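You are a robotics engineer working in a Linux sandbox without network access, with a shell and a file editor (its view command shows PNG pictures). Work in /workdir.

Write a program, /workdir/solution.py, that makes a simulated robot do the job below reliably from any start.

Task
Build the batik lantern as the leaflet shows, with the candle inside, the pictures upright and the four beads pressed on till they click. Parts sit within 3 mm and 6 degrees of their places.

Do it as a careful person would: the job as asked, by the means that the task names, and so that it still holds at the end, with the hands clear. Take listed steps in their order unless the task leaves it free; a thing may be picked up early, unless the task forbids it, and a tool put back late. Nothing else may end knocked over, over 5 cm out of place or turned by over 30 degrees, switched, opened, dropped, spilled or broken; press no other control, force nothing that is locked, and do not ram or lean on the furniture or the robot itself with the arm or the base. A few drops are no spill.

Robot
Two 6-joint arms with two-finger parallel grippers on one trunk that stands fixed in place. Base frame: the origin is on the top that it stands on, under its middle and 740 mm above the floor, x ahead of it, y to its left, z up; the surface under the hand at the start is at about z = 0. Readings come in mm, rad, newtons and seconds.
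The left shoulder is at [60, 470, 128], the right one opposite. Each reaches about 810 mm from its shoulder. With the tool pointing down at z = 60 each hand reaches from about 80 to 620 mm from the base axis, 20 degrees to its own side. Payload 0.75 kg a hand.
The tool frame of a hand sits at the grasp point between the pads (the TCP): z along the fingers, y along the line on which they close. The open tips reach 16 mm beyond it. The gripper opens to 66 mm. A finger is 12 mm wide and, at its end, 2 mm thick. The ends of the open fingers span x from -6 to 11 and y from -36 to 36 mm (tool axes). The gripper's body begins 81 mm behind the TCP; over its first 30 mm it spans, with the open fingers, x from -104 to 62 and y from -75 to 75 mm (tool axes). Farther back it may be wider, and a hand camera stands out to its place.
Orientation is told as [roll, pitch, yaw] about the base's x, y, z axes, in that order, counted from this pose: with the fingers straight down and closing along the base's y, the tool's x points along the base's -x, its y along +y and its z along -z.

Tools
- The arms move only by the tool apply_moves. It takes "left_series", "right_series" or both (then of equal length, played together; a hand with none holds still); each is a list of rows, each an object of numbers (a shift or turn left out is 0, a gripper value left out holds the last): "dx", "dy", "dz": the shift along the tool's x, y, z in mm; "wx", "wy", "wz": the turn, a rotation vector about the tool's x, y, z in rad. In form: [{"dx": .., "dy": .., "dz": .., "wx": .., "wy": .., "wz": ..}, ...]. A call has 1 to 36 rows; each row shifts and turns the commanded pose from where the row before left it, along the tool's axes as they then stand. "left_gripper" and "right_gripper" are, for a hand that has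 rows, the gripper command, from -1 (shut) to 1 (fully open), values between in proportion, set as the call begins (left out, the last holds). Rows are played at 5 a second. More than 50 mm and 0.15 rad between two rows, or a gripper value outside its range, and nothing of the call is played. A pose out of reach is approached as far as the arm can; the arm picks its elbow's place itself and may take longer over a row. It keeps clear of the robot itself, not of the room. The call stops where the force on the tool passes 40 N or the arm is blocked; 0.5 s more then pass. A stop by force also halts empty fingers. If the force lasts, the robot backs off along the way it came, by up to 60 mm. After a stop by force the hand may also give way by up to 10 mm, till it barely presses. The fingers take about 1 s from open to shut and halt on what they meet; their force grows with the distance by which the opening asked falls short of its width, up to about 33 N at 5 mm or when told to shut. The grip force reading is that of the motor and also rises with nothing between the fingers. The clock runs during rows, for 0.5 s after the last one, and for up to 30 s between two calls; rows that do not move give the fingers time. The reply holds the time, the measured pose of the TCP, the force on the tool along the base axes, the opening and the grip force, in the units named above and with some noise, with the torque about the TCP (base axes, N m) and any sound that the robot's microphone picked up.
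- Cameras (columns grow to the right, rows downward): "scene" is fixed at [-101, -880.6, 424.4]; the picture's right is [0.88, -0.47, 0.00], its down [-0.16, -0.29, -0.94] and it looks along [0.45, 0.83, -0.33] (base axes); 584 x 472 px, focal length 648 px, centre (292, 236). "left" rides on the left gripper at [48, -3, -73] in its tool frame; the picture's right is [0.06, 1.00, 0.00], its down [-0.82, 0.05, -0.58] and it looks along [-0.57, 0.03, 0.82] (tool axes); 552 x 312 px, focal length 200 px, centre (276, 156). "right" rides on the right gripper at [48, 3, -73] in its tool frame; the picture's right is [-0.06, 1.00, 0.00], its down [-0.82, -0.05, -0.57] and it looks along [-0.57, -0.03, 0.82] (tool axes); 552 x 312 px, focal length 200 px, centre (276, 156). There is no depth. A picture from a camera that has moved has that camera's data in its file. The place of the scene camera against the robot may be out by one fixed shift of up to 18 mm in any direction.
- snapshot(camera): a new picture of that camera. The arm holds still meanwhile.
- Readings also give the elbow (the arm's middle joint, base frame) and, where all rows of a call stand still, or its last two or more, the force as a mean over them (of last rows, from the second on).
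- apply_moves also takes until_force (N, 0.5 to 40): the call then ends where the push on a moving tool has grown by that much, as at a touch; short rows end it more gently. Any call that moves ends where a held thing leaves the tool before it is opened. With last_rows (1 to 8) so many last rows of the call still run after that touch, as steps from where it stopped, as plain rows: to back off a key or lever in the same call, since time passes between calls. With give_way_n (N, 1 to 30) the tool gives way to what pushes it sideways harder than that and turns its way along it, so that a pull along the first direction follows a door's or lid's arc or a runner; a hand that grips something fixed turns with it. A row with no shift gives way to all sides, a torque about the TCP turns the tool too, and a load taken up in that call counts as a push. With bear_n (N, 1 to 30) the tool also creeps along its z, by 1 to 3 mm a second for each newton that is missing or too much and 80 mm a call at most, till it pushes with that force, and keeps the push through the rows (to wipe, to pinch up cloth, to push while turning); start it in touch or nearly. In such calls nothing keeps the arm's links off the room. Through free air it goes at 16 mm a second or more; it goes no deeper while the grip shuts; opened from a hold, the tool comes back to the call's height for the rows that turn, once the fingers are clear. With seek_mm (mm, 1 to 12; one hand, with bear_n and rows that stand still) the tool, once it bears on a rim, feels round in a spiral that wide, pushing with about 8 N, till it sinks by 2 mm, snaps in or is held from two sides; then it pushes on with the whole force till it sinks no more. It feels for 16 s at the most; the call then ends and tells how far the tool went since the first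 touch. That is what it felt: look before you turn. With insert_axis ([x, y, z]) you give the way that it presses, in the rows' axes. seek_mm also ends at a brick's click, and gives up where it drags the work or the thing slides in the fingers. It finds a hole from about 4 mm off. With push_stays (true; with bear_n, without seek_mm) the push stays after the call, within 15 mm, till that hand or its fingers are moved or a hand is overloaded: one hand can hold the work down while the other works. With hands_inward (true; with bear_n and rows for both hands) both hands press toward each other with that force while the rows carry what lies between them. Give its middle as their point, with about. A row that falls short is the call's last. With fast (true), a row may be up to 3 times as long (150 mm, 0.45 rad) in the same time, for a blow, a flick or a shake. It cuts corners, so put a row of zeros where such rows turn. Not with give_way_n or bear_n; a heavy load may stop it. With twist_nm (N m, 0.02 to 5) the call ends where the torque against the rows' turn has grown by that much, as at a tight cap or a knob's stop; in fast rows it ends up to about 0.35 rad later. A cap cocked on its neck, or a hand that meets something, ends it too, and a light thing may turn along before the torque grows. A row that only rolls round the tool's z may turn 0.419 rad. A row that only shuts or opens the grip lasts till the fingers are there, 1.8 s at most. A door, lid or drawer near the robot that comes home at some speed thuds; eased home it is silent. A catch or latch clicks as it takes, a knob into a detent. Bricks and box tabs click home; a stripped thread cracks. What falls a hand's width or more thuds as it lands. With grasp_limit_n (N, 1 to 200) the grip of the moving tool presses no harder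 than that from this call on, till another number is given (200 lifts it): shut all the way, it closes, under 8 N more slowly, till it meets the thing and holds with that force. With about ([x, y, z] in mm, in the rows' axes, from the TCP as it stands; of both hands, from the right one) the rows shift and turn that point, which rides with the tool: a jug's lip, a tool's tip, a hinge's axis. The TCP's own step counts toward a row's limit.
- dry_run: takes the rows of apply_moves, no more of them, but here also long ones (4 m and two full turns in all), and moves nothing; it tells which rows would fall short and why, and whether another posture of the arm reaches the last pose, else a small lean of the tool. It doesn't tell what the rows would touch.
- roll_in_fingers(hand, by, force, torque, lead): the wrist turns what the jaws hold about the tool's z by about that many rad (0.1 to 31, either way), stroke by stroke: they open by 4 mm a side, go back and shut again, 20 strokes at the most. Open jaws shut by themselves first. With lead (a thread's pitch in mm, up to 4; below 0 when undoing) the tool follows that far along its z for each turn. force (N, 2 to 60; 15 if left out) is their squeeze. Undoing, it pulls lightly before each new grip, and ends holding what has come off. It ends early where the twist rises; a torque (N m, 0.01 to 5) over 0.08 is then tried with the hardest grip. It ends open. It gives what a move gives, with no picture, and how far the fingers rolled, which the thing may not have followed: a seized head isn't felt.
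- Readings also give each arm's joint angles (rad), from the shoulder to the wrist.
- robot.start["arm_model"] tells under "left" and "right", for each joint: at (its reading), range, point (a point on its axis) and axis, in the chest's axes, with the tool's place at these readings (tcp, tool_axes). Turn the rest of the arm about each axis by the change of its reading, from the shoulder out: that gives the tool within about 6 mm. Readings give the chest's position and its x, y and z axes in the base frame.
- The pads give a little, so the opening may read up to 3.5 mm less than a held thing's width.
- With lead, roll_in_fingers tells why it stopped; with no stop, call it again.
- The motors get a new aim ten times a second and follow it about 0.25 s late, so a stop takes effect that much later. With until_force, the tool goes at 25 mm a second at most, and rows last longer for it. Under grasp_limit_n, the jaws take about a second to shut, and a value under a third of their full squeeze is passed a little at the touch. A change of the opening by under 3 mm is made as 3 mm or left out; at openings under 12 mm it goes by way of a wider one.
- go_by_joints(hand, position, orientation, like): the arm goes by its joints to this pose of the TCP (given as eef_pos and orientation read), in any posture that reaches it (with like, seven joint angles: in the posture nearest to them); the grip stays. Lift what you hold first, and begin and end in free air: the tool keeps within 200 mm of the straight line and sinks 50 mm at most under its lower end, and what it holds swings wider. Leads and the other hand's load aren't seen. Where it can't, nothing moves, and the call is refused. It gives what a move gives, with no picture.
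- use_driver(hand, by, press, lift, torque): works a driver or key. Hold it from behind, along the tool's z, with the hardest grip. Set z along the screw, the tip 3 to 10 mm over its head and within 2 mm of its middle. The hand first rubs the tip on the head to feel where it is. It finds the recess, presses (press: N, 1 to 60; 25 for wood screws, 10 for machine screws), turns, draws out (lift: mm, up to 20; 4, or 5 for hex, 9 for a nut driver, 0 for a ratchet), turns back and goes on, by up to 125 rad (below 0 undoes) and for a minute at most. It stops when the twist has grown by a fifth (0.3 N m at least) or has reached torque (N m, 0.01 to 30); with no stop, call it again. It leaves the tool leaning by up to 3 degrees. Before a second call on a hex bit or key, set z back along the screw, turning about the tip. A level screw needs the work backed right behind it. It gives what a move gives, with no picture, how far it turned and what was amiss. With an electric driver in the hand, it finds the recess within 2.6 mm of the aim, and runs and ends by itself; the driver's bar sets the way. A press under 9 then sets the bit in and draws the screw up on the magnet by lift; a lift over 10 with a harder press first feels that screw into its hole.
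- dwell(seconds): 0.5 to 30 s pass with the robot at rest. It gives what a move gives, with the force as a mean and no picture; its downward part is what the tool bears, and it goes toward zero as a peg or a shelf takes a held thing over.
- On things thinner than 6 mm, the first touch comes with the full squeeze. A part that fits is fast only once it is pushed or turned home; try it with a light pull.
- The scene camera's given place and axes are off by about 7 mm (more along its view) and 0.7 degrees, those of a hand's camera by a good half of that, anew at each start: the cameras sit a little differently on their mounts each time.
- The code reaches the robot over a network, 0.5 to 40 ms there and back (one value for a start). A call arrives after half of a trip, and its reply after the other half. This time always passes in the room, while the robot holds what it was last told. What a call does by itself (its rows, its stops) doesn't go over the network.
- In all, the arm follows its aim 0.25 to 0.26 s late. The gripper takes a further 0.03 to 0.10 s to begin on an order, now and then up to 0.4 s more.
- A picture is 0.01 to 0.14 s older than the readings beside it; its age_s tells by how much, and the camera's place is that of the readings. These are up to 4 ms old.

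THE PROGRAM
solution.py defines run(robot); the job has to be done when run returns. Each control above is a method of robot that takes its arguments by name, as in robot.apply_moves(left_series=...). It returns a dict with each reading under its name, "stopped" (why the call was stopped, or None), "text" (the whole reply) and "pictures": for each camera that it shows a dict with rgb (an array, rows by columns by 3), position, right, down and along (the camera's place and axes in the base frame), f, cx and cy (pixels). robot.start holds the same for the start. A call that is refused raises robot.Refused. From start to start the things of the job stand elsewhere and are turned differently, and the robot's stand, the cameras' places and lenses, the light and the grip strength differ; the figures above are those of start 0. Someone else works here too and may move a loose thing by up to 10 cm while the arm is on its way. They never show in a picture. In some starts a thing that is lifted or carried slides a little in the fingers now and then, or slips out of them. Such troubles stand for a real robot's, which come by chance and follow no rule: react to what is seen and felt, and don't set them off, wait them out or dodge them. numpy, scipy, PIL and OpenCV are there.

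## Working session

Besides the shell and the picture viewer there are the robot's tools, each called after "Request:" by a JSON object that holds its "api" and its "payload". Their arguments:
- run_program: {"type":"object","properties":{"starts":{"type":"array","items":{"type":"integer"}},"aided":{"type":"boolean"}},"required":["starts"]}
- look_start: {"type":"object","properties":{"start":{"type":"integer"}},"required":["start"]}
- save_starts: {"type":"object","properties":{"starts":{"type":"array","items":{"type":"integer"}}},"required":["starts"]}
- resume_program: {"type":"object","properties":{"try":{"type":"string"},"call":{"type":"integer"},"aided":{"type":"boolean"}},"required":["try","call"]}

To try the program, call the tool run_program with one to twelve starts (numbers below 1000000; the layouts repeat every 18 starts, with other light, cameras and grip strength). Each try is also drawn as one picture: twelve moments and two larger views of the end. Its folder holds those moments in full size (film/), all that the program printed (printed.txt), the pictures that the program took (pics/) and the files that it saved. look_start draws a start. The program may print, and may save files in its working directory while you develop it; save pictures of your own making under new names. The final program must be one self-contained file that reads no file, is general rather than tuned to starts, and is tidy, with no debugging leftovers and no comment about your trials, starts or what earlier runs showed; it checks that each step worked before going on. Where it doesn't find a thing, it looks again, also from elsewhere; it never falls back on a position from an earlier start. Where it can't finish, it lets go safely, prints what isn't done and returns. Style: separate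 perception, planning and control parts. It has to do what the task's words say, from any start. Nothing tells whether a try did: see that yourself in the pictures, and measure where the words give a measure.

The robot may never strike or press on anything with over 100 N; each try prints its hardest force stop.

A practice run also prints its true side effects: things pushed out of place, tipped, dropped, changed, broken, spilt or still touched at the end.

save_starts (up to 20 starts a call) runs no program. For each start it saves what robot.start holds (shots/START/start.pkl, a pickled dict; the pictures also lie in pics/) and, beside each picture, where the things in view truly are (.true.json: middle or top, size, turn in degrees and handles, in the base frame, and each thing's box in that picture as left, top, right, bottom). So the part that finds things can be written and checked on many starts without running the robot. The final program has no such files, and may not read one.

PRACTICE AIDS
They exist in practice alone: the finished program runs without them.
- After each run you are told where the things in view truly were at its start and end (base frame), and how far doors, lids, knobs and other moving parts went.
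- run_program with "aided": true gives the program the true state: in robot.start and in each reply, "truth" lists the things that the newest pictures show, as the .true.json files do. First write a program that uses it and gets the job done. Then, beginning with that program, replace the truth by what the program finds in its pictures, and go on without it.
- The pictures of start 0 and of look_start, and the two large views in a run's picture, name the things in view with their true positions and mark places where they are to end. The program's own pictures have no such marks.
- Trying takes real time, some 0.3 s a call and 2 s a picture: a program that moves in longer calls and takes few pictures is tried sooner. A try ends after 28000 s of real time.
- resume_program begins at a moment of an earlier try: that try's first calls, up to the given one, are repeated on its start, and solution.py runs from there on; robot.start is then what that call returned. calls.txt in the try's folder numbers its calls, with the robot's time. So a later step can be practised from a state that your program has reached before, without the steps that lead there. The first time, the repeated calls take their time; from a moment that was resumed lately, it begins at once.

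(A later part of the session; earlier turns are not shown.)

```bash
cd /workdir; cat src/d_fit.py src/e_search.py
```

```text
# ======================================================================================
# Perception, part 2: pictures, and the fit of shapes to them
# ======================================================================================

# Mean and spread of log(R/G), log(B/G) and log(G), each taken against the green of the table.
COLOURS = {
    TABLE: ((0.0, 0.0, -0.1), (0.04, 0.04, 0.35)),
    ORANGE: ((0.58, -0.15, -0.45), (0.07, 0.14, 0.3)),
    BURNT: ((0.36, -0.04, -1.4), (0.12, 0.14, 0.45)),
    WOOD: ((0.27, -0.12, -0.5), (0.055, 0.09, 0.35)),
    END_GRAIN: ((0.26, 0.02, -0.05), (0.045, 0.07, 0.28)),
    PLY: ((0.24, 0.08, 0.0), (0.045, 0.06, 0.3)),
    RED: ((1.15, 0.26, -1.1), (0.2, 0.09, 0.5)),
    YELLOW: ((0.38, -0.85, -0.2), (0.08, 0.25, 0.5)),
    CREAM: ((0.17, 0.08, 0.0), (0.045, 0.08, 0.45)),
    PINK: ((1.05, 0.62, -1.2), (0.15, 0.12, 0.4)),
    BLUE: ((-0.33, 0.82, -1.0), (0.15, 0.15, 0.4)),
    BLACK: ((0.1, 0.1, -1.7), (0.11, 0.16, 0.45)),
    PAPER: ((0.14, 0.22, -0.05), (0.04, 0.05, 0.3)),
}
COLOUR_MEAN = np.array([(0, 0, 0)] + [COLOURS[k][0] for k in sorted(COLOURS)], np.float32)
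COLOUR_SPREAD = np.array([(1e3, 1e3, 1e3)] + [COLOURS[k][1] for k in sorted(COLOURS)], np.float32)
TABLE_GREEN = (143.0, 160.0, 121.0)
SAMPLE_STEP = 2.5
GRAZING = 0.07
MIRROR_RANGE = 170.0    # from nearer, a glossy foot shows what it mirrors instead of its own colour
EDGE_NOISE = 0.5
CAMERA_GAMMA = 2.2
EDGE_BLUR = 1.2


class Body:
    """A rigid thing; its pose is local to the parent that carries it, if it has one."""

    def __init__(self, name, shape=None, local=None, parent=None):
        self.name, self.shape, self.parent = name, shape, parent
        self.local = np.eye(4) if local is None else local

    @property
    def pose(self):
        return self.local if self.parent is None else self.parent.pose @ self.local

    @pose.setter
    def pose(self, pose):
        self.local = pose if self.parent is None else inverse(self.parent.pose) @ pose

    @property
    def place(self):
        return self.pose[:3, 3]

    def attach(self, parent):
        pose = self.pose
        self.parent = parent
        self.pose = pose

    def chain(self):
        return [self] + (self.parent.chain() if self.parent else [])


def table_colour(rgb):
    """The colour of the table, as the commonest greenish one, or None if none shows."""
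    pixels = rgb[::2, ::2].reshape(-1, 3) + 2.0
    red, blue = np.log(pixels[:, 0] / pixels[:, 1]), np.log(pixels[:, 2] / pixels[:, 1])
    green = (red < -0.02) & (red > -0.3) & (blue < -0.15) & (blue > -0.45) & (pixels[:, 1] > 70)
    return np.median(pixels[green], axis=0) if green.sum() > 300 else None


class View:
    """One picture, with the body that stands for its camera."""

    def __init__(self, picture, camera, fingers=()):
        self.camera, self.fingers = camera, fingers
        self.focal = picture["f"]
        self.centre = np.array([picture["cx"], picture["cy"]]) - 0.5
        self.size = np.array(picture["rgb"].shape[1::-1])
        green = table_colour(picture["rgb"])
        green = TABLE_GREEN if green is None else green
        self.image = ((picture["rgb"] + 2.0) / green).astype(np.float32)
        self.colour = self.features(cv2.GaussianBlur(self.image, (0, 0), 0.6))
        self.likenesses = {}

    @staticmethod
    def features(image):
        log = np.log(np.maximum(image, 0.01))
        return np.stack([log[..., 0] - log[..., 1], log[..., 2] - log[..., 1], log[..., 1]], axis=-1)

    def likeness(self, stuff):
        """For each pixel, from 0 to 1, how well it matches a material."""
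        if stuff not in self.likenesses:
            distance = (((self.colour - COLOUR_MEAN[stuff]) / COLOUR_SPREAD[stuff]) ** 2).sum(-1)
            self.likenesses[stuff] = 1 / (1 + (distance / 8) ** 3)
        return self.likenesses[stuff]

    def clear(self):
        """For each pixel, 1 where neither the fingers nor another black part of the robot is in the way."""
        columns, rows = np.meshgrid(*[np.arange(0, size, 4) + 1.5 for size in self.size])
        rays = np.c_[(np.c_[columns.ravel(), rows.ravel()] - self.centre) / self.focal, np.ones(rows.size)]
        covered = hidden(apply(self.camera.pose, 300 * rays), self.camera.place, self.fingers, margin=0.02)
        clear = cv2.resize(1 - covered.reshape(rows.shape).astype(np.float32), tuple(self.size.tolist()))
        return clear * (1 - self.likeness(BLACK) * (self.colour[..., 2] < -0.9))

    def pixels(self, in_camera):
        return self.focal * in_camera[..., :2] / np.maximum(in_camera[..., 2:], 1.0) + self.centre

    def project(self, points):
        return self.pixels(apply(inverse(self.camera.pose), points))

    def inside(self, pixels, margin=0.0):
        return np.all((pixels >= margin) & (pixels <= self.size - 1 - margin), axis=-1)

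    def on_level(self, pixels, height):
        """Where the rays through pixels meet a level plane."""
        pixels = np.asarray(pixels, float)
        rays = np.concatenate([(pixels - self.centre) / self.focal, np.ones(pixels.shape[:-1] + (1,))], -1)
        rays = rays @ self.camera.pose[:3, :3].T
        eye = self.camera.place
        return eye + rays * (height - eye[2]) / np.minimum(rays[..., 2:], -1e-3)


def hidden(points, eye, bodies, owner=None, margin=0.008):
    """Which points have a block between them and the eye; others' blocks grow by an angle."""
    result = np.zeros(len(points), bool)
    for body in bodies:
        to_body = inverse(body.pose)
        start = apply(to_body, eye)
        rays = apply(to_body, points) - start
        ways = unit(rays)
        for planes, (low, high) in zip(body.shape.blocks, body.shape.boxes):
            middle = (low + high) / 2 - start
            radius = np.linalg.norm(high - low) / 2 + 5
            near = np.flatnonzero(~result & (middle @ middle - (ways @ middle) ** 2 < radius ** 2))
            if not len(near):
                continue
            grow = -0.3 if body is owner else margin * np.linalg.norm(middle)
            height = planes[:, :3] @ start + planes[:, 3] - grow
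            slope = rays[near] @ planes[:, :3].T
            crossing = -height / np.where(np.abs(slope) < 1e-9, 1e-9, slope)
            enter = np.where(slope < 0, crossing, 0).max(1)
            leave = np.where(slope >= 0, crossing, 1).min(1)
            result[near] = enter < np.minimum(leave, 1)
    return result


def edge_samples(view, body, obstacles):
    """Visible points on a body's edges: local place, pixel, normal, and material on each side."""
    edges = body.shape.edges
    to_camera = inverse(view.camera.pose) @ body.pose
    eye = inverse(to_camera)[:3, 3]
    sight = unit(eye - (edges[:, 0:3] + edges[:, 3:6]) / 2)
    facing = np.c_[(sight * edges[:, 6:9]).sum(1), (sight * edges[:, 9:12]).sum(1)]
    front = facing > 0
    shown = np.where(edges[:, 14] > 0, facing.max(1) > GRAZING, front[:, 0] != front[:, 1])
    if np.linalg.norm(eye) < MIRROR_RANGE:
        shown &= np.maximum(edges[:, 2], edges[:, 5]) > body.shape.glossy_below
    a, b = apply(to_camera, edges[:, 0:3]), apply(to_camera, edges[:, 3:6])
    shown &= (a[:, 2] > 10) & (b[:, 2] > 10)
    edges, a, b = edges[shown], a[shown], b[shown]
    stuff = np.where(facing[shown] > GRAZING, edges[:, 12:14], ANY).astype(int)
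    line = view.pixels(b) - view.pixels(a)
    length = np.minimum(np.linalg.norm(line, axis=1), 800)
    counts = np.diff(np.round(np.cumsum(np.r_[0, length]) / SAMPLE_STEP)).astype(int)
    index = np.repeat(np.arange(len(edges)), counts)
    share = (np.arange(len(index)) - np.repeat(np.cumsum(counts) - counts, counts) + 0.5) / counts[index]
    share = share * a[index, 2] / (share * a[index, 2] + (1 - share) * b[index, 2])
    points = edges[index, 0:3] + share[:, None] * (edges[index, 3:6] - edges[index, 0:3])
    pixels = view.pixels(apply(to_camera, points))
    keep = view.inside(pixels, 3)
    keep[keep] = ~hidden(apply(body.pose, points[keep]), view.camera.place, obstacles, body)
    normals = unit(line[index][:, ::-1] * (-1, 1))
    return points[keep], pixels[keep], normals[keep], stuff[index][keep]


def find_edges(view, pixels, normals, stuff, reach):
    """Offset along each normal to the step in colour that fits best, and trust in it."""
    side = 4
    steps = np.arange(-int(2 * reach) - side, int(2 * reach) + side + 1) / 2
    along = normals[:, ::-1] * (1, -1)
    grid = (pixels[:, None] + steps[:, None] * normals[:, None]).astype(np.float32)
    profile = sum(cv2.remap(view.image, grid + np.float32(k * along[:, None]), None, cv2.INTER_CUBIC,
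                            borderMode=cv2.BORDER_REPLICATE) for k in (-1.0, 0.0, 1.0)) / 3
    colour = view.features(profile)
    change = profile[:, 2:] - profile[:, :-2]
    change = (change[:, 2:] + 2 * change[:, 1:-1] + change[:, :-2]) / 4
    grey = change.mean(-1)
    strength = np.sqrt(grey ** 2 + 3 * ((change - grey[..., None]) ** 2).sum(-1))
    before, middle, after = strength[:, 1:-3], strength[:, 2:-2], strength[:, 3:-1]
    misfit = 0
    for k, beside in enumerate((colour[:, :-2 * side], colour[:, 2 * side:])):
        mean, spread = COLOUR_MEAN[stuff[:, k], None], COLOUR_SPREAD[stuff[:, k], None]
        misfit = misfit + (((beside - mean) / spread) ** 2).sum(-1)
    trust = (middle >= before) * (middle > after) * np.clip(middle / 0.05 - 0.4, 0, 1) / (1 + (misfit / 14) ** 3)
    offsets = steps[side:-side]
    best = np.argmax(trust * np.sqrt(np.minimum(middle, 0.25)) * np.exp(-(offsets / reach) ** 2), axis=1)
    rows = np.arange(len(best))
    light = np.maximum(profile, 0) ** CAMERA_GAMMA
    window = light[rows[:, None], best[:, None] + np.arange(2 * side + 1)]
    step = window[:, -2:].mean(1) - window[:, :2].mean(1)
    step = step.mean(-1, keepdims=True) + 3 * (step - step.mean(-1, keepdims=True))
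    slope = np.maximum((np.diff(window, axis=1) * step[:, None]).sum(-1), 0) + 1e-9
    places = np.arange(2 * side) / 2 - (side - 0.5) / 2
    middle = np.zeros(len(best))
    for _ in range(4):
        weights = slope * np.exp(-0.5 * ((places - middle[:, None]) / EDGE_BLUR) ** 2)
        middle = (weights * places).sum(1) / weights.sum(1)
    return offsets[best] + middle, trust[rows, best]


class Match:
    """Points on a body's edges and the lines in one view on which they were found."""

    def __init__(self, view, body, obstacles, reach):
        self.view, self.body = view, body
        self.points, pixels, self.normals, stuff = edge_samples(view, body, obstacles)
        offsets, self.trust = np.zeros((2, 0))
        if len(pixels):
            offsets, self.trust = find_edges(view, pixels, self.normals, stuff, reach)
        self.found = (pixels * self.normals).sum(1) + offsets

    def errors(self):
        return self.found - (self.view.project(apply(self.body.pose, self.points)) * self.normals).sum(1)

    def slopes(self, moving):
        """How the projected points shift along their normals as each moving body shifts and turns."""
        world = apply(self.body.pose, self.points)
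        camera = self.view.camera.pose
        seen = apply(inverse(camera), world)
        pull = np.c_[self.normals, -(self.normals * seen[:, :2]).sum(1) / seen[:, 2]]
        pull = pull * self.view.focal / seen[:, 2:] @ camera[:3, :3].T
        result = np.zeros((len(world), 6 * len(moving)))
        for k, body in enumerate(moving):
            sign = (body in self.body.chain()) - (body in self.view.camera.chain())
            if sign:
                local = pull @ body.pose[:3, :3]
                result[:, 6 * k:6 * k + 6] = sign * np.c_[local, np.cross(apply(inverse(body.pose), world), local)]
        return result

    def equations(self, moving, width):
        """Information and pull of this match, with points far beyond width counting little."""
        errors, slopes = self.errors(), self.slopes(moving)
        weighted = slopes.T * self.trust / (1 + (errors / width) ** 2) / width ** 2
        return weighted @ slopes, weighted @ errors

    def support(self):
        return float((self.trust * (np.abs(self.errors()) < 0.9)).sum())


def spread(side, height=None, tilt=0.0, yaw=0.0):
    """How far a pose may be off, in mm and degrees, along its own axes."""
    return np.array([side, side, side if height is None else height, tilt * DEG, tilt * DEG, yaw * DEG])


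class Fit:
    """Moves the free bodies, each within its spread, till the bodies' edges lie on those in the views."""

    def __init__(self, views, bodies, free, obstacles, reaches=(6, 4, 2.5, 2), priors=None):
        self.moving = list(free)
        self.priors = [(priors or {}).get(body, body.local) for body in self.moving]
        self.stiffness = np.concatenate([np.maximum(free[b], 1e-6) for b in self.moving]) ** -2.0
        for reach in reaches:
            self.matches = [Match(view, body, [*obstacles, *view.fingers], reach) for view in views for body in bodies]
            for width in (reach / 2, reach / 3, reach / 4):
                self.step(max(width, EDGE_NOISE))

    def step(self, width):
        drift = np.concatenate([to_vector(inverse(p) @ b.local) for p, b in zip(self.priors, self.moving)])
        self.information = np.diag(self.stiffness)
        pull = -self.stiffness * drift
        for match in self.matches:
            information, more = match.equations(self.moving, width)
            self.information, pull = self.information + information, pull + more
        for body, change in zip(self.moving, np.linalg.solve(self.information, pull).reshape(-1, 6)):
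            body.local = body.local @ from_vector(change)

    def of(self, body, view=None):
        """The matches of a body and of what it carries."""
        return [m for m in self.matches if body in m.body.chain() and view in (None, m.view)]

    def evidence(self, body, view=None):
        parts = [match.equations([body], EDGE_NOISE) for match in self.of(body, view)]
        return sum(part[0] for part in parts), sum(part[1] for part in parts)

    def count(self, body, view=None):
        return sum(len(match.points) for match in self.of(body, view))

    def support(self, body, view=None):
        return sum(match.support() for match in self.of(body, view))

    def quality(self, body, view=None):
        """The share of a body's visible edges that was found where it should be."""
        return self.support(body, view) / (self.count(body, view) + 5)


class HandView(View):
    """A picture from a hand's camera, with the hand and its fingers as they then stood."""

    def __init__(self, picture, linkage, joints, hand, mount, opening):
        self.linkage, self.joints, self.hand = linkage, joints, hand
        fingers = [Body("finger", shape, shift(y=side * opening / 2), self.hand) for side, shape in FINGERS.items()]
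        super().__init__(picture, Body("camera", local=mount, parent=self.hand), fingers)

    def reckon(self):
        self.hand.local = self.linkage.true_pose(self.joints)

# ======================================================================================
# Perception, part 3: the search for things on the table, by their colours seen from above
# ======================================================================================

CELL = 3.0
MAP_X, MAP_Y = np.arange(-75, 720, CELL), np.arange(-660, 660, CELL)
WOODEN = (PLY, WOOD, END_GRAIN)


def square_frame(length, width, band):
    return [rectangle(length + 2 * band, width + 2 * band), rectangle(length + 8, width + 8)]


# Per kind: the range of turns to try, and layers. A layer gives materials, a height,
# and outlines between which these materials do and do not show.
TEMPLATES = {
    "base": (90, [((ORANGE,), BASE_TOP, [rectangle(116, 116), circle(22)], square_frame(124, 124, 20)),
                  ((ORANGE,), BASE_TOP, [circle(36), circle(22)], [circle(14)])]),
    "roof": (90, [((ORANGE,), ROOF_PLATE, [rectangle(112, 112), rectangle(60, 60)], square_frame(120, 120, 20)),
                  ((RED, YELLOW), 14, [rectangle(40, 40)], square_frame(60, 60, 24))]),
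    "post rack": (180, [(WOODEN, 16, [rectangle(204, 46)], square_frame(210, 52, 20)),
                        ((WOOD,), 75, [rectangle(14, 14, centre=p[:2, 3]) for p in POST_PLACES],
                         [rectangle(240, 90), rectangle(200, 40)])]),
    "pane rack": (180, [(WOODEN + (PINK, BLUE), 24, [rectangle(194, 84)], square_frame(200, 90, 20)),
                        ((PINK, BLUE, YELLOW), 65, [rectangle(52, 9, centre=p[:2, 3]) for p in PANE_PLACES],
                         square_frame(190, 110, 20))]),
    "candle": (0, [((CREAM, YELLOW, ORANGE), 30, [circle(16)], [circle(40), circle(26)])]),
    "bead": (0, [((RED,), 11, [circle(7.5)], [circle(26), circle(17)])]),
    "leaflet": (70, [((PAPER,), 0, [rectangle(30, 400, centre=(18, 0))], [rectangle(30, 400, centre=(-18, 0))]),
                     ((TABLE,), 0, [rectangle(20, 30, centre=(15, y)) for y in (-232, 232)],
                      [rectangle(20, 30, centre=(15, y)) for y in (-190, 190)])]),
}


class Plan:
    """Maps of the table, put together from views."""

    def __init__(self, views):
        self.views, self.maps = views, {}

    def map(self, stuffs, height):
        """For each cell, how much it looks like these materials at that height, and how well it was seen."""
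        if (stuffs, height) not in self.maps:
            points = np.stack(np.broadcast_arrays(MAP_X[None], MAP_Y[:, None], height), -1)
            total, weight = 0.0, 0.0
            for view in self.views:
                seen = apply(inverse(view.camera.pose), points)
                likeness = np.max([view.likeness(stuff) for stuff in stuffs], axis=0)
                layers = cv2.remap(np.dstack([likeness * view.clear, view.clear]),
                                   view.pixels(seen).astype(np.float32), None, cv2.INTER_LINEAR)
                closeness = (seen[..., 2] > 30) * (350 / np.linalg.norm(seen, axis=-1)) ** 3
                total, weight = total + closeness * layers[..., 0], weight + closeness * layers[..., 1]
            self.maps[stuffs, height] = ((total - 0.4 * weight) / (weight + 0.02)).astype(np.float32)
        return self.maps[stuffs, height]

    @staticmethod
    def stencil(outlines, yaw, half):
        image = np.zeros((2 * half + 1,) * 2, np.uint8)
        corners = [apply(turn(z=yaw), ring(outline, 0))[:, :2] / CELL + half for outline in outlines]
        cv2.fillPoly(image, [np.round(16 * c).astype(np.int32) for c in corners], 1, shift=4)
        return image.astype(np.float32) / image.sum()

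    def find(self, kind, count=1, least=0.3):
        """The likeliest poses of a kind of thing, the best first."""
        span, layers = TEMPLATES[kind]
        yaws = np.arange(-span / 2, span / 2 + 1, 5) * DEG
        half = int(max(np.linalg.norm(o, axis=1).max() for layer in layers for o in layer[2] + layer[3]) / CELL) + 1
        best, best_yaw = np.full((2, len(MAP_Y), len(MAP_X)), -1.0)
        for yaw in yaws:
            score = sum(cv2.filter2D(self.map(stuffs, height), -1,
                                     self.stencil(shows, yaw, half) - self.stencil(lacks, yaw, half),
                                     borderType=cv2.BORDER_CONSTANT)
                        for stuffs, height, shows, lacks in layers) / len(layers)
            best_yaw[score > best] = yaw
            best = np.maximum(best, score)
        found = []
        while len(found) < count and best.max() > least:
            row, column = np.unravel_index(best.argmax(), best.shape)
            found.append(flat(MAP_X[column], MAP_Y[row], best_yaw[row, column]))
            cv2.circle(best, (int(column), int(row)), int(0.7 * half), -1, -1)
        return found
```

```bash
cd /workdir; cat src/f_linkage.py src/g_bench.py
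```

```text
# ======================================================================================
# Perception, part 4: where the hands truly are
# ======================================================================================

JOINT_AXES = np.eye(3)[[2, 1, 1, 2, 1, 2]]
JOINT_LOW = np.array([-3.0, -1.55, 0.16, -2.95, 0.2, -2.95])
JOINT_HIGH = np.array([3.0, 1.38, 2.8, 2.95, 2.12, 2.95])
ERROR_SPREAD = np.r_[np.full(6, 3 * DEG), np.full(6, 1 * DEG), spread(0.8, tilt=0.4, yaw=0.4)]
READING_SPREAD = spread(0.5, tilt=0.15, yaw=0.15)


def adjoint(pose):
    """Carries a small shift and turn from the axes of a pose to those of its parent."""
    result = np.zeros((6, 6))
    result[:3, :3] = result[3:, 3:] = pose[:3, :3]
    result[:3, 3:] = np.cross(pose[:3, 3], pose[:3, :3].T).T
    return result


class Linkage:
    """One arm's joints: waist, upper arm from the vertical, elbow bend, roll, pitch and spin.

    Its errors are the joints' offsets, their sag under the hand's weight, and the hand's seat.
    """

    def __init__(self, start, side):
        model = start["arm_model"][side]
        points = apply(from_axes(start["chest axes"], start["chest position"]), [*model["point"], model["tcp"]])
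        upper, fore, hand = np.linalg.norm(points[[3, 5, 7]] - points[[1, 3, 5]], axis=1)
        self.shoulder = points[1]
        self.lengths = np.array([0, upper, fore, 0, 0, hand])
        self.errors = np.zeros(len(ERROR_SPREAD))

    def frames(self, joints):
        """The pose at each joint, and the tool's."""
        poses = [shift(*self.shoulder)]
        for axis, angle, length in zip(JOINT_AXES, joints, self.lengths):
            poses.append(poses[-1] @ turn(*axis * angle) @ shift(z=length))
        return poses

    def pose(self, joints):
        return self.frames(joints)[-1]

    def joints(self, pose):
        """The joint angles with the elbow up; out of reach, the bend comes out below zero."""
        upper, fore, hand = self.lengths[[1, 2, 5]]
        wrist = pose[:3, 3] - hand * pose[:3, 2] - self.shoulder
        cosine = (wrist @ wrist - upper ** 2 - fore ** 2) / (2 * upper * fore)
        bend = np.arccos(np.clip(cosine, -1, 1))
        waist = np.arctan2(wrist[1], wrist[0])
        lean = np.arctan2(np.hypot(*wrist[:2]), wrist[2]) - np.arctan2(fore * np.sin(bend), upper + fore * cosine)
        rest = (turn(z=waist) @ turn(y=lean + bend)).T[:3, :3] @ pose[:3, :3]
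        return np.array([waist, lean, bend - max(cosine - 1, 0), np.arctan2(rest[1, 2], rest[0, 2]),
                         np.arccos(np.clip(rest[2, 2], -1, 1)), np.arctan2(rest[2, 1], -rest[2, 0])])

    def twists(self, joints):
        """How each joint shifts and turns the world's origin, and the hand's weight's lever on it."""
        frames = self.frames(joints)
        axes = np.array([frame[:3, :3] @ axis for frame, axis in zip(frames, JOINT_AXES)])
        shifts = np.cross([frame[:3, 3] for frame in frames[:6]], axes)
        levers = (shifts + np.cross(axes, apply(frames[-1], (0, 0, -110))))[:, 2] / 500
        return np.c_[shifts, axes].T, levers

    def offsets(self, joints):
        return self.errors[:6] + self.errors[6:12] * self.twists(joints)[1]

    def true_pose(self, joints):
        return self.pose(joints + self.offsets(joints)) @ from_vector(self.errors[12:])

    def readings_for(self, pose):
        """The joint readings at which the hand truly has a pose."""
        joints = self.joints(pose @ inverse(from_vector(self.errors[12:])))
        return joints - self.offsets(joints)

    def slopes(self, joints):
        """How the hand shifts and turns, in its own axes, with each of the errors."""
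        twists, levers = self.twists(joints + self.offsets(joints))
        twists = adjoint(inverse(self.true_pose(joints))) @ twists
        return np.c_[twists, twists * levers, np.eye(6)]


class Sighting:
    """A thing that stands on the table, as one picture shows it from the hand."""

    def __init__(self, view, body, fit):
        self.linkage, self.joints, self.body = view.linkage, view.joints, body
        self.view, self.quality = id(view), fit.quality(body, view)
        information, pull = fit.evidence(body, view)
        self.seen = inverse(view.hand.pose) @ body.pose
        self.offset = np.linalg.solve(information + np.diag(spread(30, tilt=10, yaw=10) ** -2.0), pull)
        carry = adjoint(inverse(self.seen)) * READING_SPREAD
        self.information = np.linalg.solve(3 * np.eye(6) + information @ carry @ carry.T, information)

    def error(self):
        now = inverse(self.linkage.true_pose(self.joints)) @ self.body.pose
        return self.offset - to_vector(inverse(self.seen) @ now)

    def misfit(self):
        error = self.error()
        return float(np.sqrt(max(error @ self.information @ error, 0)))


class Calibration:
    """Finds both arms' errors, and the places of standing things, from many sightings."""

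    def __init__(self, linkages):
        self.linkages, self.sightings = linkages, []

    def release(self, body):
        """The body moves on; what was seen of it still tells about the arms."""
        former = Body(body.name, local=body.pose)
        for sighting in self.sightings:
            if sighting.body is body:
                sighting.body = former

    def solve(self, widths=(4,)):
        size = len(ERROR_SPREAD)
        bodies = list(dict.fromkeys(sighting.body for sighting in self.sightings))
        stiffness = np.r_[np.tile(ERROR_SPREAD, 2), np.tile([30, 30, 0.2], len(bodies))] ** -2.0
        for width in widths:
            information = np.diag(stiffness)
            pull = -stiffness * np.r_[np.concatenate([k.errors for k in self.linkages]), np.zeros(3 * len(bodies))]
            for sighting in self.sightings:
                index = np.r_[size * self.linkages.index(sighting.linkage) + np.arange(size),
                              2 * size + 3 * bodies.index(sighting.body) + np.arange(3)]
                slopes = np.c_[-adjoint(inverse(sighting.seen)) @ sighting.linkage.slopes(sighting.joints),
                               np.eye(6)[:, [0, 1, 5]]]
                error = sighting.error()
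                weighted = slopes.T @ sighting.information / (1 + error @ sighting.information @ error / width ** 2)
                information[np.ix_(index, index)] += weighted @ slopes
                pull[index] += weighted @ error
            change = np.linalg.solve(information, pull)
            for k, linkage in enumerate(self.linkages):
                linkage.errors = linkage.errors + change[size * k:size * (k + 1)]
            for body, step in zip(bodies, change[2 * size:].reshape(-1, 3)):
                body.local = body.local @ flat(*step)

# ======================================================================================
# Perception, part 5: the things on the bench
# ======================================================================================

WIDE = (10, 8, 6, 4, 2.5, 2)
NEAR = (5, 3.5, 2.5, 2)
GOOD_FIT = 0.62
LEAFLET_LEAN = 20 * DEG
ROUND = ("candle", "bead")
COUNTS = {"base": 1, "candle": 1, "post": 4, "flower pane": 2, "fish pane": 2, "roof": 1, "bead": 4}


def quarter_turns(pose, count=4):
    return [pose @ turn(z=2 * np.pi * k / count) for k in range(count)]


def distance_to(body, points):
    """How far points are from the boxes round a body's blocks; below zero inside them."""
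    local = apply(inverse(body.pose), points)
    distances = []
    for low, high in body.shape.boxes:
        x, y, z = np.maximum(low - local, local - high).T
        deepest = np.maximum(np.maximum(x, y), z)
        distances.append(np.where(deepest < 0, deepest, np.sqrt(sum(np.maximum(k, 0) ** 2 for k in (x, y, z)))))
    return np.min(distances, axis=0)


class Bench:
    """Knows where everything is."""

    def __init__(self, linkages):
        self.calibration = Calibration(linkages)
        self.things = []
        feet = [(POLE_FOOT, (0, 0))] + [(ARM_FOOT, linkage.shoulder[:2]) for linkage in linkages]
        self.fixtures = [Body("foot", shape, flat(*place, yaw)) for shape, place in feet for yaw in (0, np.pi / 4)]
        self.fixtures.append(Body("pole", POLE, POLE_POSE))

    def add(self, kind, local, parent=None):
        self.things.append(Body(kind, SHAPES[kind], local, parent))
        return self.things[-1]

    def all(self, *kinds):
        return [thing for thing in self.things if thing.name in kinds]

    def one(self, kind):
        if not self.all(kind):
            raise Trouble(f"the {kind} was not found")
        return self.all(kind)[0]

    def family(self, body):
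        return [thing for thing in self.things if body in thing.chain()]

    @staticmethod
    def drop(body):
        """The body is taken to stand on the table, under where it was."""
        body.parent, body.local = None, flat(*body.place[:2], yaw_of(body.pose))

    def sight(self, view, body, leeway, reaches=NEAR):
        """The sighting of a standing thing in one view, or None if it does not show well there."""
        seen = apply(inverse(view.camera.pose), body.place)
        if seen[2] < 30 or not view.inside(view.pixels(seen), -60):
            return None
        before = body.local
        fit = Fit([view], self.family(body), {body: leeway}, self.things, reaches)
        least = 8 if body.name in ROUND else 60
        sighting = Sighting(view, body, fit) if fit.quality(body) > GOOD_FIT and fit.support(body) > least else None
        body.local = before
        return sighting

    def calibrate(self, views, widths=(30, 10, 5, 4)):
        self.calibration.solve(widths)
        for view in views:
            view.reckon()

    def sight_all(self, views, bodies, leeway, reaches=NEAR):
        sightings = [s for s in self.calibration.sightings if s.body not in bodies or s.view not in map(id, views)]
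        sightings += filter(None, [self.sight(view, body, leeway, reaches) for view in views for body in bodies])
        self.calibration.sightings = sightings
        self.calibrate(views)

    def find_plates(self, views):
        """Finds the base and the roof in single views, as the arms' errors are still unknown."""
        for view in views:
            plan = Plan([view])
            for kind in ("base", "roof"):
                for pose in plan.find(kind, least=0.45):
                    known = self.all(kind)
                    body = known[0] if known else self.add(kind, pose)
                    before = body.local
                    body.local = min(quarter_turns(pose), key=lambda p: gap(p, before)[1])
                    sighting = self.sight(view, body, spread(25, 25, 5, 10), WIDE)
                    body.local = before
                    if sighting and sighting.quality > 0.68:
                        self.calibration.sightings.append(sighting)
                    elif not known:
                        self.things.remove(body)
        self.calibrate(views, (100, 30, 10, 5, 4))

    def find_racks(self, views):
        plan = Plan(views)
        for pose in [] if self.all("post rack") else plan.find("post rack"):
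            rack = self.add("post rack", pose)
            for place in POST_PLACES:
                self.add("post", place, rack)
        for pose in [] if self.all("pane rack") else plan.find("pane rack"):
            rack = self.add("pane rack", pose)
            for place in PANE_PLACES:
                self.add("flower pane", place, rack)
            self.tell_panes(views)

    def tell_panes(self, views):
        """The two panes that show most pink and least blue are those with flowers."""
        panes = self.all("flower pane", "fish pane")
        window = np.array([(x, 0, z) for x in np.linspace(-22, 22, 5) for z in np.linspace(30, 85, 5)])
        pinkness = np.zeros(len(panes))
        for view in views:
            contrast = view.likeness(PINK) - view.likeness(BLUE)
            for k, pane in enumerate(panes):
                points = apply(pane.pose, window)
                pixels = view.project(points)
                others = [thing for thing in self.things if thing is not pane] + view.fingers
                shown = view.inside(pixels) & ~hidden(points, view.camera.place, others)
                pinkness[k] += contrast[tuple(pixels[shown].round().astype(int).T[::-1])].sum()
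        for rank, k in enumerate(np.argsort(pinkness)):
            panes[k].name = "fish pane" if rank < 2 else "flower pane"
            panes[k].shape = SHAPES[panes[k].name]

    def tell_grooves(self, views, post):
        """Turns a post's model to where its grooves show; gives by how much that way wins."""
        scores, poses = [], quarter_turns(post.local)
        for post.local in poses:
            score = 0.0
            for view in views:
                before = post.local
                fit = Fit([view], [post], {post: spread(1.5, 1, 0.5, 1)}, self.things, (3, 2))
                score += fit.support(post) - 0.6 * fit.count(post)
                post.local = before
            scores.append(score)
        post.local = poses[int(np.argmax(scores))]
        return np.diff(np.sort(scores))[-1]

    def find_leaflet(self, views):
        self.fixtures = [body for body in self.fixtures if body.name != "leaflet"]
        for pose in Plan(views).find("leaflet"):
            self.fixtures.append(Body("leaflet", box_shape((0, -215, 0), (100, 215, 285)), pose @ turn(y=LEAFLET_LEAN)))

    def find_small(self, views, kind, wanted):
        """Adds things of a small kind till there are as many as wanted."""
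        for pose in Plan(views).find(kind, 12, 0.2):
            others = self.things + self.fixtures
            if len(self.all(kind)) < wanted and min(distance_to(other, pose[:3, 3] + 5 * UP) for other in others) > 6:
                body = self.add(kind, pose)
                sightings = list(filter(None, [self.sight(view, body, spread(4, 1)) for view in views]))
                if len(sightings) >= min(2, len(views)):
                    self.calibration.sightings += sightings
                else:
                    self.things.remove(body)
        self.calibrate(views, (10, 4))

    def shows(self, views, body):
        sightings = list(filter(None, [self.sight(view, body, spread(5, 2, 1, 2), WIDE) for view in views]))
        return sightings if len(sightings) >= 2 else []

    def find_again(self, views):
        """Looks for the standing things where they were, then elsewhere; small ones are found anew."""
        for body in [thing for thing in self.things if thing.parent is None]:
            self.calibration.release(body)
            before, sightings = body.local, self.shows(views, body)
            if not sightings and body.name in ROUND:
                self.things.remove(body)
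            elif not sightings and body.name in TEMPLATES:
                for pose in Plan(views).find(body.name, 4, 0.15):
                    equals = quarter_turns(pose, 2 if "rack" in body.name else 4)
                    body.local = min(equals, key=lambda equal: gap(equal, before)[1])
                    sightings = self.shows(views, body)
                    if sightings:
                        break
                else:
                    body.local = before
            self.calibration.sightings += sightings
        self.calibrate(views, (10, 4))
        self.find_small(views, "candle", 1)
        self.find_small(views, "bead", 4)

    def missing(self):
        return [kind for kind, count in COUNTS.items() if len(self.all(kind)) < count]

    def survey(self, views):
        """Finds what is still missing in views that cover the table."""
        self.find_plates(views)
        self.find_racks(views)
        marks = self.all("base", "roof", "post rack", "pane rack")
        self.sight_all(views, marks, spread(10, 5, 2, 3), WIDE)
        for post in self.all("post"):
            self.tell_grooves(sorted(views, key=lambda v: np.linalg.norm(v.camera.place - post.place))[:6], post)
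        self.sight_all(views, marks, spread(3, 2, 1, 1))
        self.find_leaflet(views)
        self.find_small(views, "candle", 1)
        self.find_small(views, "bead", 4)
```

```bash
cd /workdir; cat src/h_plan.py src/h_steps.py
```

```text
# ======================================================================================
# Planning, part 1: where a hand can be, and its ways
# ======================================================================================

ROOM = 22.0


def hand_pose(point, yaw=0.0, tilt=0.0):
    """The hand with its pads at a point; it looks along the yaw, and tilt swings its tips that way."""
    return shift(*point) @ turn(z=yaw) @ turn(y=-tilt) @ TOOL_DOWN @ shift(*-PAD)


@functools.cache
def hand_points(opening):
    """Points on the outside of the hand, in the tool's axes."""
    points = []
    for z in (16, 10, 3, -5, -14, -24, -34, -44, -56, -68):
        back, front = max(-7 + 0.363 * z, -27), 12 - 0.2 * z + 10 * (z < -40)
        inner, outer = 1.5 - 0.1 * z, min(8.9 - 0.45 * z, 33)
        points += [(x, side * (opening / 2 + y), z) for x in np.linspace(back, front, 4)
                   for y in (inner, outer) for side in (1, -1)]
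    points += [(x, y, -81) for x in np.linspace(-104, 62, 13) for y in np.linspace(-75, 75, 12)]
    points += [(x, y, -66) for x in (36, 60) for y in (-14, 0, 14)]
    points += [(x, y, z) for x in (-104, -20, 62) for y in (-75, 0, 75) for z in (-110, -150)]
    points += [(x, y, z) for x, y in circle(55, count=8) for z in (-190, -235)]
    return np.array(points)


def box_points(shape):
    """Points all through the boxes round a shape."""
    grids = [itertools.product(*[np.linspace(a, b, int((b - a) / 14) + 2) for a, b in zip(*box)]) for box in shape.boxes]
    return np.array([point for grid in grids for point in grid])


def clearance(points, obstacles, least=60.0):
    """How near points come to any of the obstacles, if that is less than least."""
    places = np.array([body.place for body in obstacles]).reshape(-1, 3)
    distances = np.linalg.norm(places - np.clip(places, points.min(0), points.max(0)), axis=1)
    for body, distance in zip(obstacles, distances):
        if distance < body.shape.radius + least:
            least = min(least, distance_to(body, points).min())
    return least


def joint_room(joints):
    return np.minimum(joints - JOINT_LOW, JOINT_HIGH - joints).min()


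def strain(linkage, poses):
    """How awkward poses are for an arm: nothing for easy ones, infinite out of reach."""
    worst = 0.0
    for pose in poses:
        joints = linkage.readings_for(pose)
        if joint_room(joints) < 0:
            return np.inf
        worst = max(worst, 8 * max(0.6 - joints[2], 0) ** 2 + 8 * max(0.25 - joint_room(joints), 0)
                    + 3 * max(0.6 - joints[4], 0))
    return worst


def trouble_at(linkage, pose, rise, opening, obstacles):
    """What speaks against the hand coming straight down to a pose."""
    cost = strain(linkage, [shift(z=rise) @ pose, pose])
    if cost == np.inf:
        return cost
    wrist = apply(pose, (0, 0, -linkage.lengths[-1]))
    outward = unit((wrist - linkage.shoulder) * (1, 1, 0))
    forearm = [wrist - back * outward + aside * np.cross(outward, UP) for back in (60, 110, 160) for aside in (-50, 50)]
    hand = [apply(shift(z=z) @ pose, hand_points(opening)) for z in (0, rise / 3, rise)]
    room = clearance(np.vstack([*hand, *forearm]), obstacles, 30)
    return np.inf if room < 1.5 else cost + 6 / room + 0.06 * pose[:3, 0] @ outward


def raised(linkage, pose, height):
    """A pose lifted to a height and, where that is out of reach, drawn toward the shoulder."""
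    pose = shift(z=max(height - pose[2, 3], 0)) @ pose
    inward = unit((linkage.shoulder - pose[:3, 3]) * (1, 1, 0))
    for _ in range(40):
        if linkage.readings_for(pose)[2] > 0.25:
            break
        pose = shift(*6 * inward) @ pose
    return pose


def detours(linkage, first, last):
    """Lists of poses to pass between two, the shortest first."""
    yield []
    high = max(first[2, 3], last[2, 3])
    for aside in [None, (60, 0), (0, 110), (130, 0), (90, 130), (-60, 0), (0, 220)]:
        for height in np.arange(high, max(high, 330) + 1, 25):
            vias = [raised(linkage, pose, height) for pose in (first, last)]
            if aside:
                middle = linkage.true_pose(sum(map(linkage.readings_for, vias)) / 2)
                middle = shift(aside[0], aside[1] * np.sign(linkage.shoulder[1])) @ middle
                vias.insert(1, raised(linkage, middle, height))
            yield vias


def route(linkage, first, last, points, obstacles):
    """Poses between two by which these points of the hand pass all obstacles."""
    def room_at(pose):
        world = apply(pose, points)
        return min(clearance(world, obstacles), world[:, 2].min())

    def spare_room(stops):
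        for a, b in zip(stops, stops[1:]):
            for joints in np.linspace(a, b, int(np.abs(b - a).max() / 0.04) + 2)[1:]:
                pose = linkage.true_pose(joints)
                needed = [room - 2 + 0.15 * np.linalg.norm(pose[:2, 3] - end[:2, 3]) + 15 * gap(pose, end)[1]
                          for end, room in ends]
                yield room_at(pose) - min(ROOM, *needed)

    ends = [(pose, room_at(pose)) for pose in (first, last)]
    best, most = None, -ROOM / 2
    for vias in detours(linkage, first, last):
        stops = [linkage.readings_for(pose) for pose in (first, *vias, last)]
        least = np.inf if min(map(joint_room, stops[1:])) >= 0 else -np.inf
        for spare in spare_room(stops):
            least = min(least, spare)
            if least <= most:
                break
        else:
            best, most = vias, least
            if most >= 0:
                break
    if best is None:
        raise Trouble("there is no free way for the arm")
    return best

# ======================================================================================
# Planning, part 2: which hand takes what, how, and where the lantern is built
# ======================================================================================

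# The leaflet's steps after the base: each kind of part with its places on the base, in order.
STEPS = {
    "candle": [shift(z=FLOOR)],
    "post": SOCKETS,
    "flower pane": SLOTS[0::2],
    "fish pane": SLOTS[1::2],
    "roof": [shift(z=FLOOR + POST_SHOULDER)],
    "bead": [shift(*corner, FLOOR + POST_SHOULDER + ROOF_PLATE) for corner in CORNERS],
}
LANTERN = box_shape((-62, -62, 0), (62, 62, 147))
APPROACH = 26.0
AWKWARD = 2.0
CARRYING = 0.4
FAILURE = 0.6


@dataclasses.dataclass
class Handling:
    """How a kind of part is taken and put."""
    holds: list         # poses of the hand in the part's axes
    turns: int          # by how many equal turns the part maps onto itself
    width: float        # between the fingers
    opening: float      # of the fingers as they come and go
    above: float        # how far the fingers must rise to be clear of it
    rim: float          # how far above its place it enters
    feet: np.ndarray    # the points of it that have to meet their holes
    pins: float = 0.0   # how much higher than that it has to pass between pins
    odd: list = ()      # holds that serve only to fetch it out of a corner


def holds(points, yaws, tilts):
    return [hand_pose(point, yaw * DEG, tilt * DEG) for point in points for yaw in yaws for tilt in tilts]


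MIDDLE = np.zeros((1, 3))
ODD_TILTS = [-24, -12, 44, 52]
PIN = POST_LENGTH - POST_SHOULDER
PANE_HANDLING = Handling(holds([(0, 0, PANE_HEIGHT - 10)], [0], [6, 12]), 2, 4, 20, 12,
                         POST_SHOULDER + FLOOR - BASE_TOP, ring(rectangle(PANE_WIDTH, 0), 0), pins=PIN)
HANDLING = {
    "base": Handling(holds([(0, 41, 14), (0, -41, 14)], [0], [-12, 0, 12, 24]), 4, 43, 56, 10, 0, MIDDLE),
    "candle": Handling(holds([(0, 0, 21)], [0], [0, 12, 24, 34]), 16, 38, 54, 33, BASE_TOP - FLOOR, MIDDLE,
                       odd=holds([(0, 0, 19)], [0], ODD_TILTS)),
    "post": Handling(holds([(0, 0, 80)], [0, 90, 180, 270], [0, 8, 15]), 1, 20, 34, 58, BASE_TOP - FLOOR,
                     ring(rectangle(14, 14), 0)),
    "flower pane": PANE_HANDLING,
    "fish pane": PANE_HANDLING,
    "roof": Handling(holds([(0, 0, 36)], [0, 22, 45, 68], [0, 10, 20]), 4, 20, 38, 14, PIN, ring(CORNERS, 0),
                     odd=holds([(0, 0, 36)], [0, 22, 45, 68], [-12, 32])),
    "bead": Handling(holds([(0, 0, 11.5)], [0], [0, 12, 24, 34]), 16, 20, 36, 13, PIN - ROOF_PLATE, MIDDLE,
                     odd=holds([(0, 0, 11.5)], [0], ODD_TILTS)),
}


@dataclasses.dataclass
class Move:
    """A way to bring a part from the pose in which it stands to a place; false if there is none."""
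    cost: float = np.inf
    arm: object = None
    part: Body = None
    hold: np.ndarray = None
    pose: np.ndarray = None
    place: np.ndarray = None

    def __bool__(self):
        return bool(self.cost < np.inf)


def best_of(moves):
    return min(moves, key=lambda move: move.cost, default=Move())


def reach_for(arm, handling, hold, pose, rise, obstacles):
    """The least trouble in coming down with a hold to a pose or an equal one, and that pose."""
    poses = quarter_turns(pose, handling.turns)
    costs = [trouble_at(arm.linkage, equal @ hold, rise + APPROACH, handling.opening, obstacles) for equal in poses]
    return min(costs) + 0.25 * tilt_of(hold @ TOOL_DOWN), poses[int(np.argmin(costs))]


def moves_to(place, picks, obstacles):
    """For each part's picks, the best move to a place."""
    puts = {}

    def finish(pick):
        handling, way = HANDLING[pick.part.name], (pick.arm, id(pick.hold))
        if way not in puts:
            puts[way] = reach_for(pick.arm, handling, pick.hold, place, handling.rim + handling.pins, obstacles)
        return dataclasses.replace(pick, cost=pick.cost + puts[way][0], place=puts[way][1])

    return [best_of(map(finish, ways)) for ways in picks]


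def pair_up(places, picks, obstacles):
    """Gives places to parts so that all the moves cost least; the moves come in the places' order."""
    table = [moves_to(place, picks, obstacles) for place in places]
    costs = np.minimum([[move.cost for move in row] for row in table], 1e3)
    return [table[place][part] for place, part in zip(*linear_sum_assignment(costs))]


class Planner:
    def __init__(self, arms, bench):
        self.arms, self.bench = arms, bench
        self.failures = []

    def obstacles(self, *spared):
        return [body for body in self.bench.things + self.bench.fixtures if not set(body.chain()) & set(spared)]

    def picks(self, part, more=(), odd=False):
        """The ways in which the arms can take a part, as moves that have no place yet."""
        handling, obstacles, picks = HANDLING[part.name], [*self.obstacles(part), *more], []
        for arm, hold in itertools.product(self.arms, [*handling.holds, *handling.odd * odd]):
            cost, pose = reach_for(arm, handling, hold, part.pose, handling.above, obstacles)
            cost += FAILURE * sum(move.part is part and move.arm is arm and move.hold is hold for move in self.failures)
            picks.append(Move(cost, arm, part, hold, pose))
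        return list(filter(None, picks))

    def next_move(self, parts, places):
        """The move to the first of these places, chosen so that the other parts can follow."""
        move = pair_up(places, [self.picks(part) for part in parts], self.obstacles(*parts))[0]
        if not move:
            raise Trouble(f"no hand can bring the {parts[0].name} to its place")
        return move

    def station(self):
        """The place for the base at which both racks' parts are most easily put in."""
        base = self.bench.one("base")
        loose = [part for part in self.bench.all("roof", *ROUND) if self.picks(part, odd=True)]
        fixed = self.obstacles(base, *loose)
        picks = {kind: [self.picks(part) for part in self.bench.all(kind)] for kind in ("flower pane", "fish pane", "post")}
        floors = {kind: sum(best_of(ways).cost + 0.15 for ways in picks[kind]) for kind in picks}
        carry = [self.picks(base)]
        middle = np.mean([arm.linkage.shoulder for arm in self.arms], axis=0)
        grid = itertools.product((140, 125, 155, 170, 190, 115), (-35, -22, -48, -10, -62, 5), range(0, 90, 15))
        best, least = None, np.inf
        for pose in [flat(middle[0] + x, middle[1] + y, yaw * DEG) for x, y, yaw in grid] + [None]:
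            cost = sum(floors.values()) + CARRYING * (pose is not None)
            station = base.pose if pose is None else pose
            room = clearance(apply(station, box_points(LANTERN)), fixed)
            cost += 10 / room if room > 8 else np.inf
            cost += CARRYING / 2 * sum(distance_to(Body("lantern", LANTERN, station), part.place) < 70 for part in loose)
            for kind in picks:
                if cost < least and picks[kind]:
                    moves = pair_up([station @ place for place in STEPS[kind]], picks[kind], fixed)
                    cost += sum(move.cost for move in moves) - floors[kind]
            if cost < least and (pose is None or moves_to(station, carry, fixed)[0]):
                best, least = station, cost
        if best is None:
            raise Trouble("there is no place at which both hands can work on the lantern")
        return best

    def in_the_way(self, part, station):
        """Whether a loose part lies where the lantern will stand, or is hard to take when its turn comes."""
        lantern = Body("lantern", LANTERN, station)
        if clearance(apply(part.pose, box_points(part.shape)), [lantern]) < 14:
            return True
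        return best_of(self.picks(part, [] if part.name == "candle" else [lantern])).cost > AWKWARD

    def move_aside(self, part, station):
        """The move that brings a part to a free spot near by."""
        lantern = Body("lantern", LANTERN, station)
        obstacles, picks = [*self.obstacles(part), lantern], self.picks(part, odd=True)
        picks = [pick for pick in picks if pick.cost < best_of(picks).cost + 1]
        spots = [flat(x, y, yaw_of(part.pose)) for x in range(150, 460, 25) for y in range(-375, 376, 25)]
        best = Move()
        for spot in sorted(spots, key=lambda spot: gap(spot, part.pose)[0]) if picks else []:
            if clearance(apply(spot, box_points(part.shape)), obstacles) > 22 and distance_to(lantern, spot[:3, 3]) > 100:
                best = best_of([best, *moves_to(spot, [picks], obstacles)])
                if best.cost < best_of(picks).cost + 0.55:
                    break
        return best

    def press(self, part, height):
        """The arm and its pose for pressing with shut fingertips on a point above a part's origin."""
        point, obstacles, ways = apply(part.pose, (0, 0, height)), self.obstacles(part), []
        for arm, yaw, tilt in itertools.product(self.arms, range(0, 360, 30), (0, 8)):
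            pose = hand_pose(point, yaw * DEG, tilt * DEG) @ shift(*PAD - FINGERTIP)
            stretch = np.linalg.norm(point - arm.linkage.shoulder)
            cost = trouble_at(arm.linkage, pose, APPROACH, 36, obstacles) + 0.1 * tilt + 0.008 * stretch
            ways.append((cost + 0.1 * gap(arm.pose, pose)[1], arm, pose))
        cost, arm, pose = min(ways, key=lambda way: way[0])
        if cost == np.inf:
            raise Trouble(f"no hand can press on the {part.name}")
        return arm, inverse(part.pose) @ pose

    def lookout(self, arm, pose):
        """A pose beside the given one, from which the camera sees past a wide thing in the fingers."""
        sides = [shift(*side * 140 * unit(pose[:3, 1] * (1, 1, 0))) @ pose for side in (1, -1)]
        points = apply(inverse(arm.pose) @ arm.held.pose, box_points(arm.held.shape))
        obstacles = self.obstacles(arm.held)
        return min(sides, key=lambda side: trouble_at(arm.linkage, side, 0, 20, obstacles)
                   + 20 / max(clearance(apply(side, points), obstacles), 1e-3))
```

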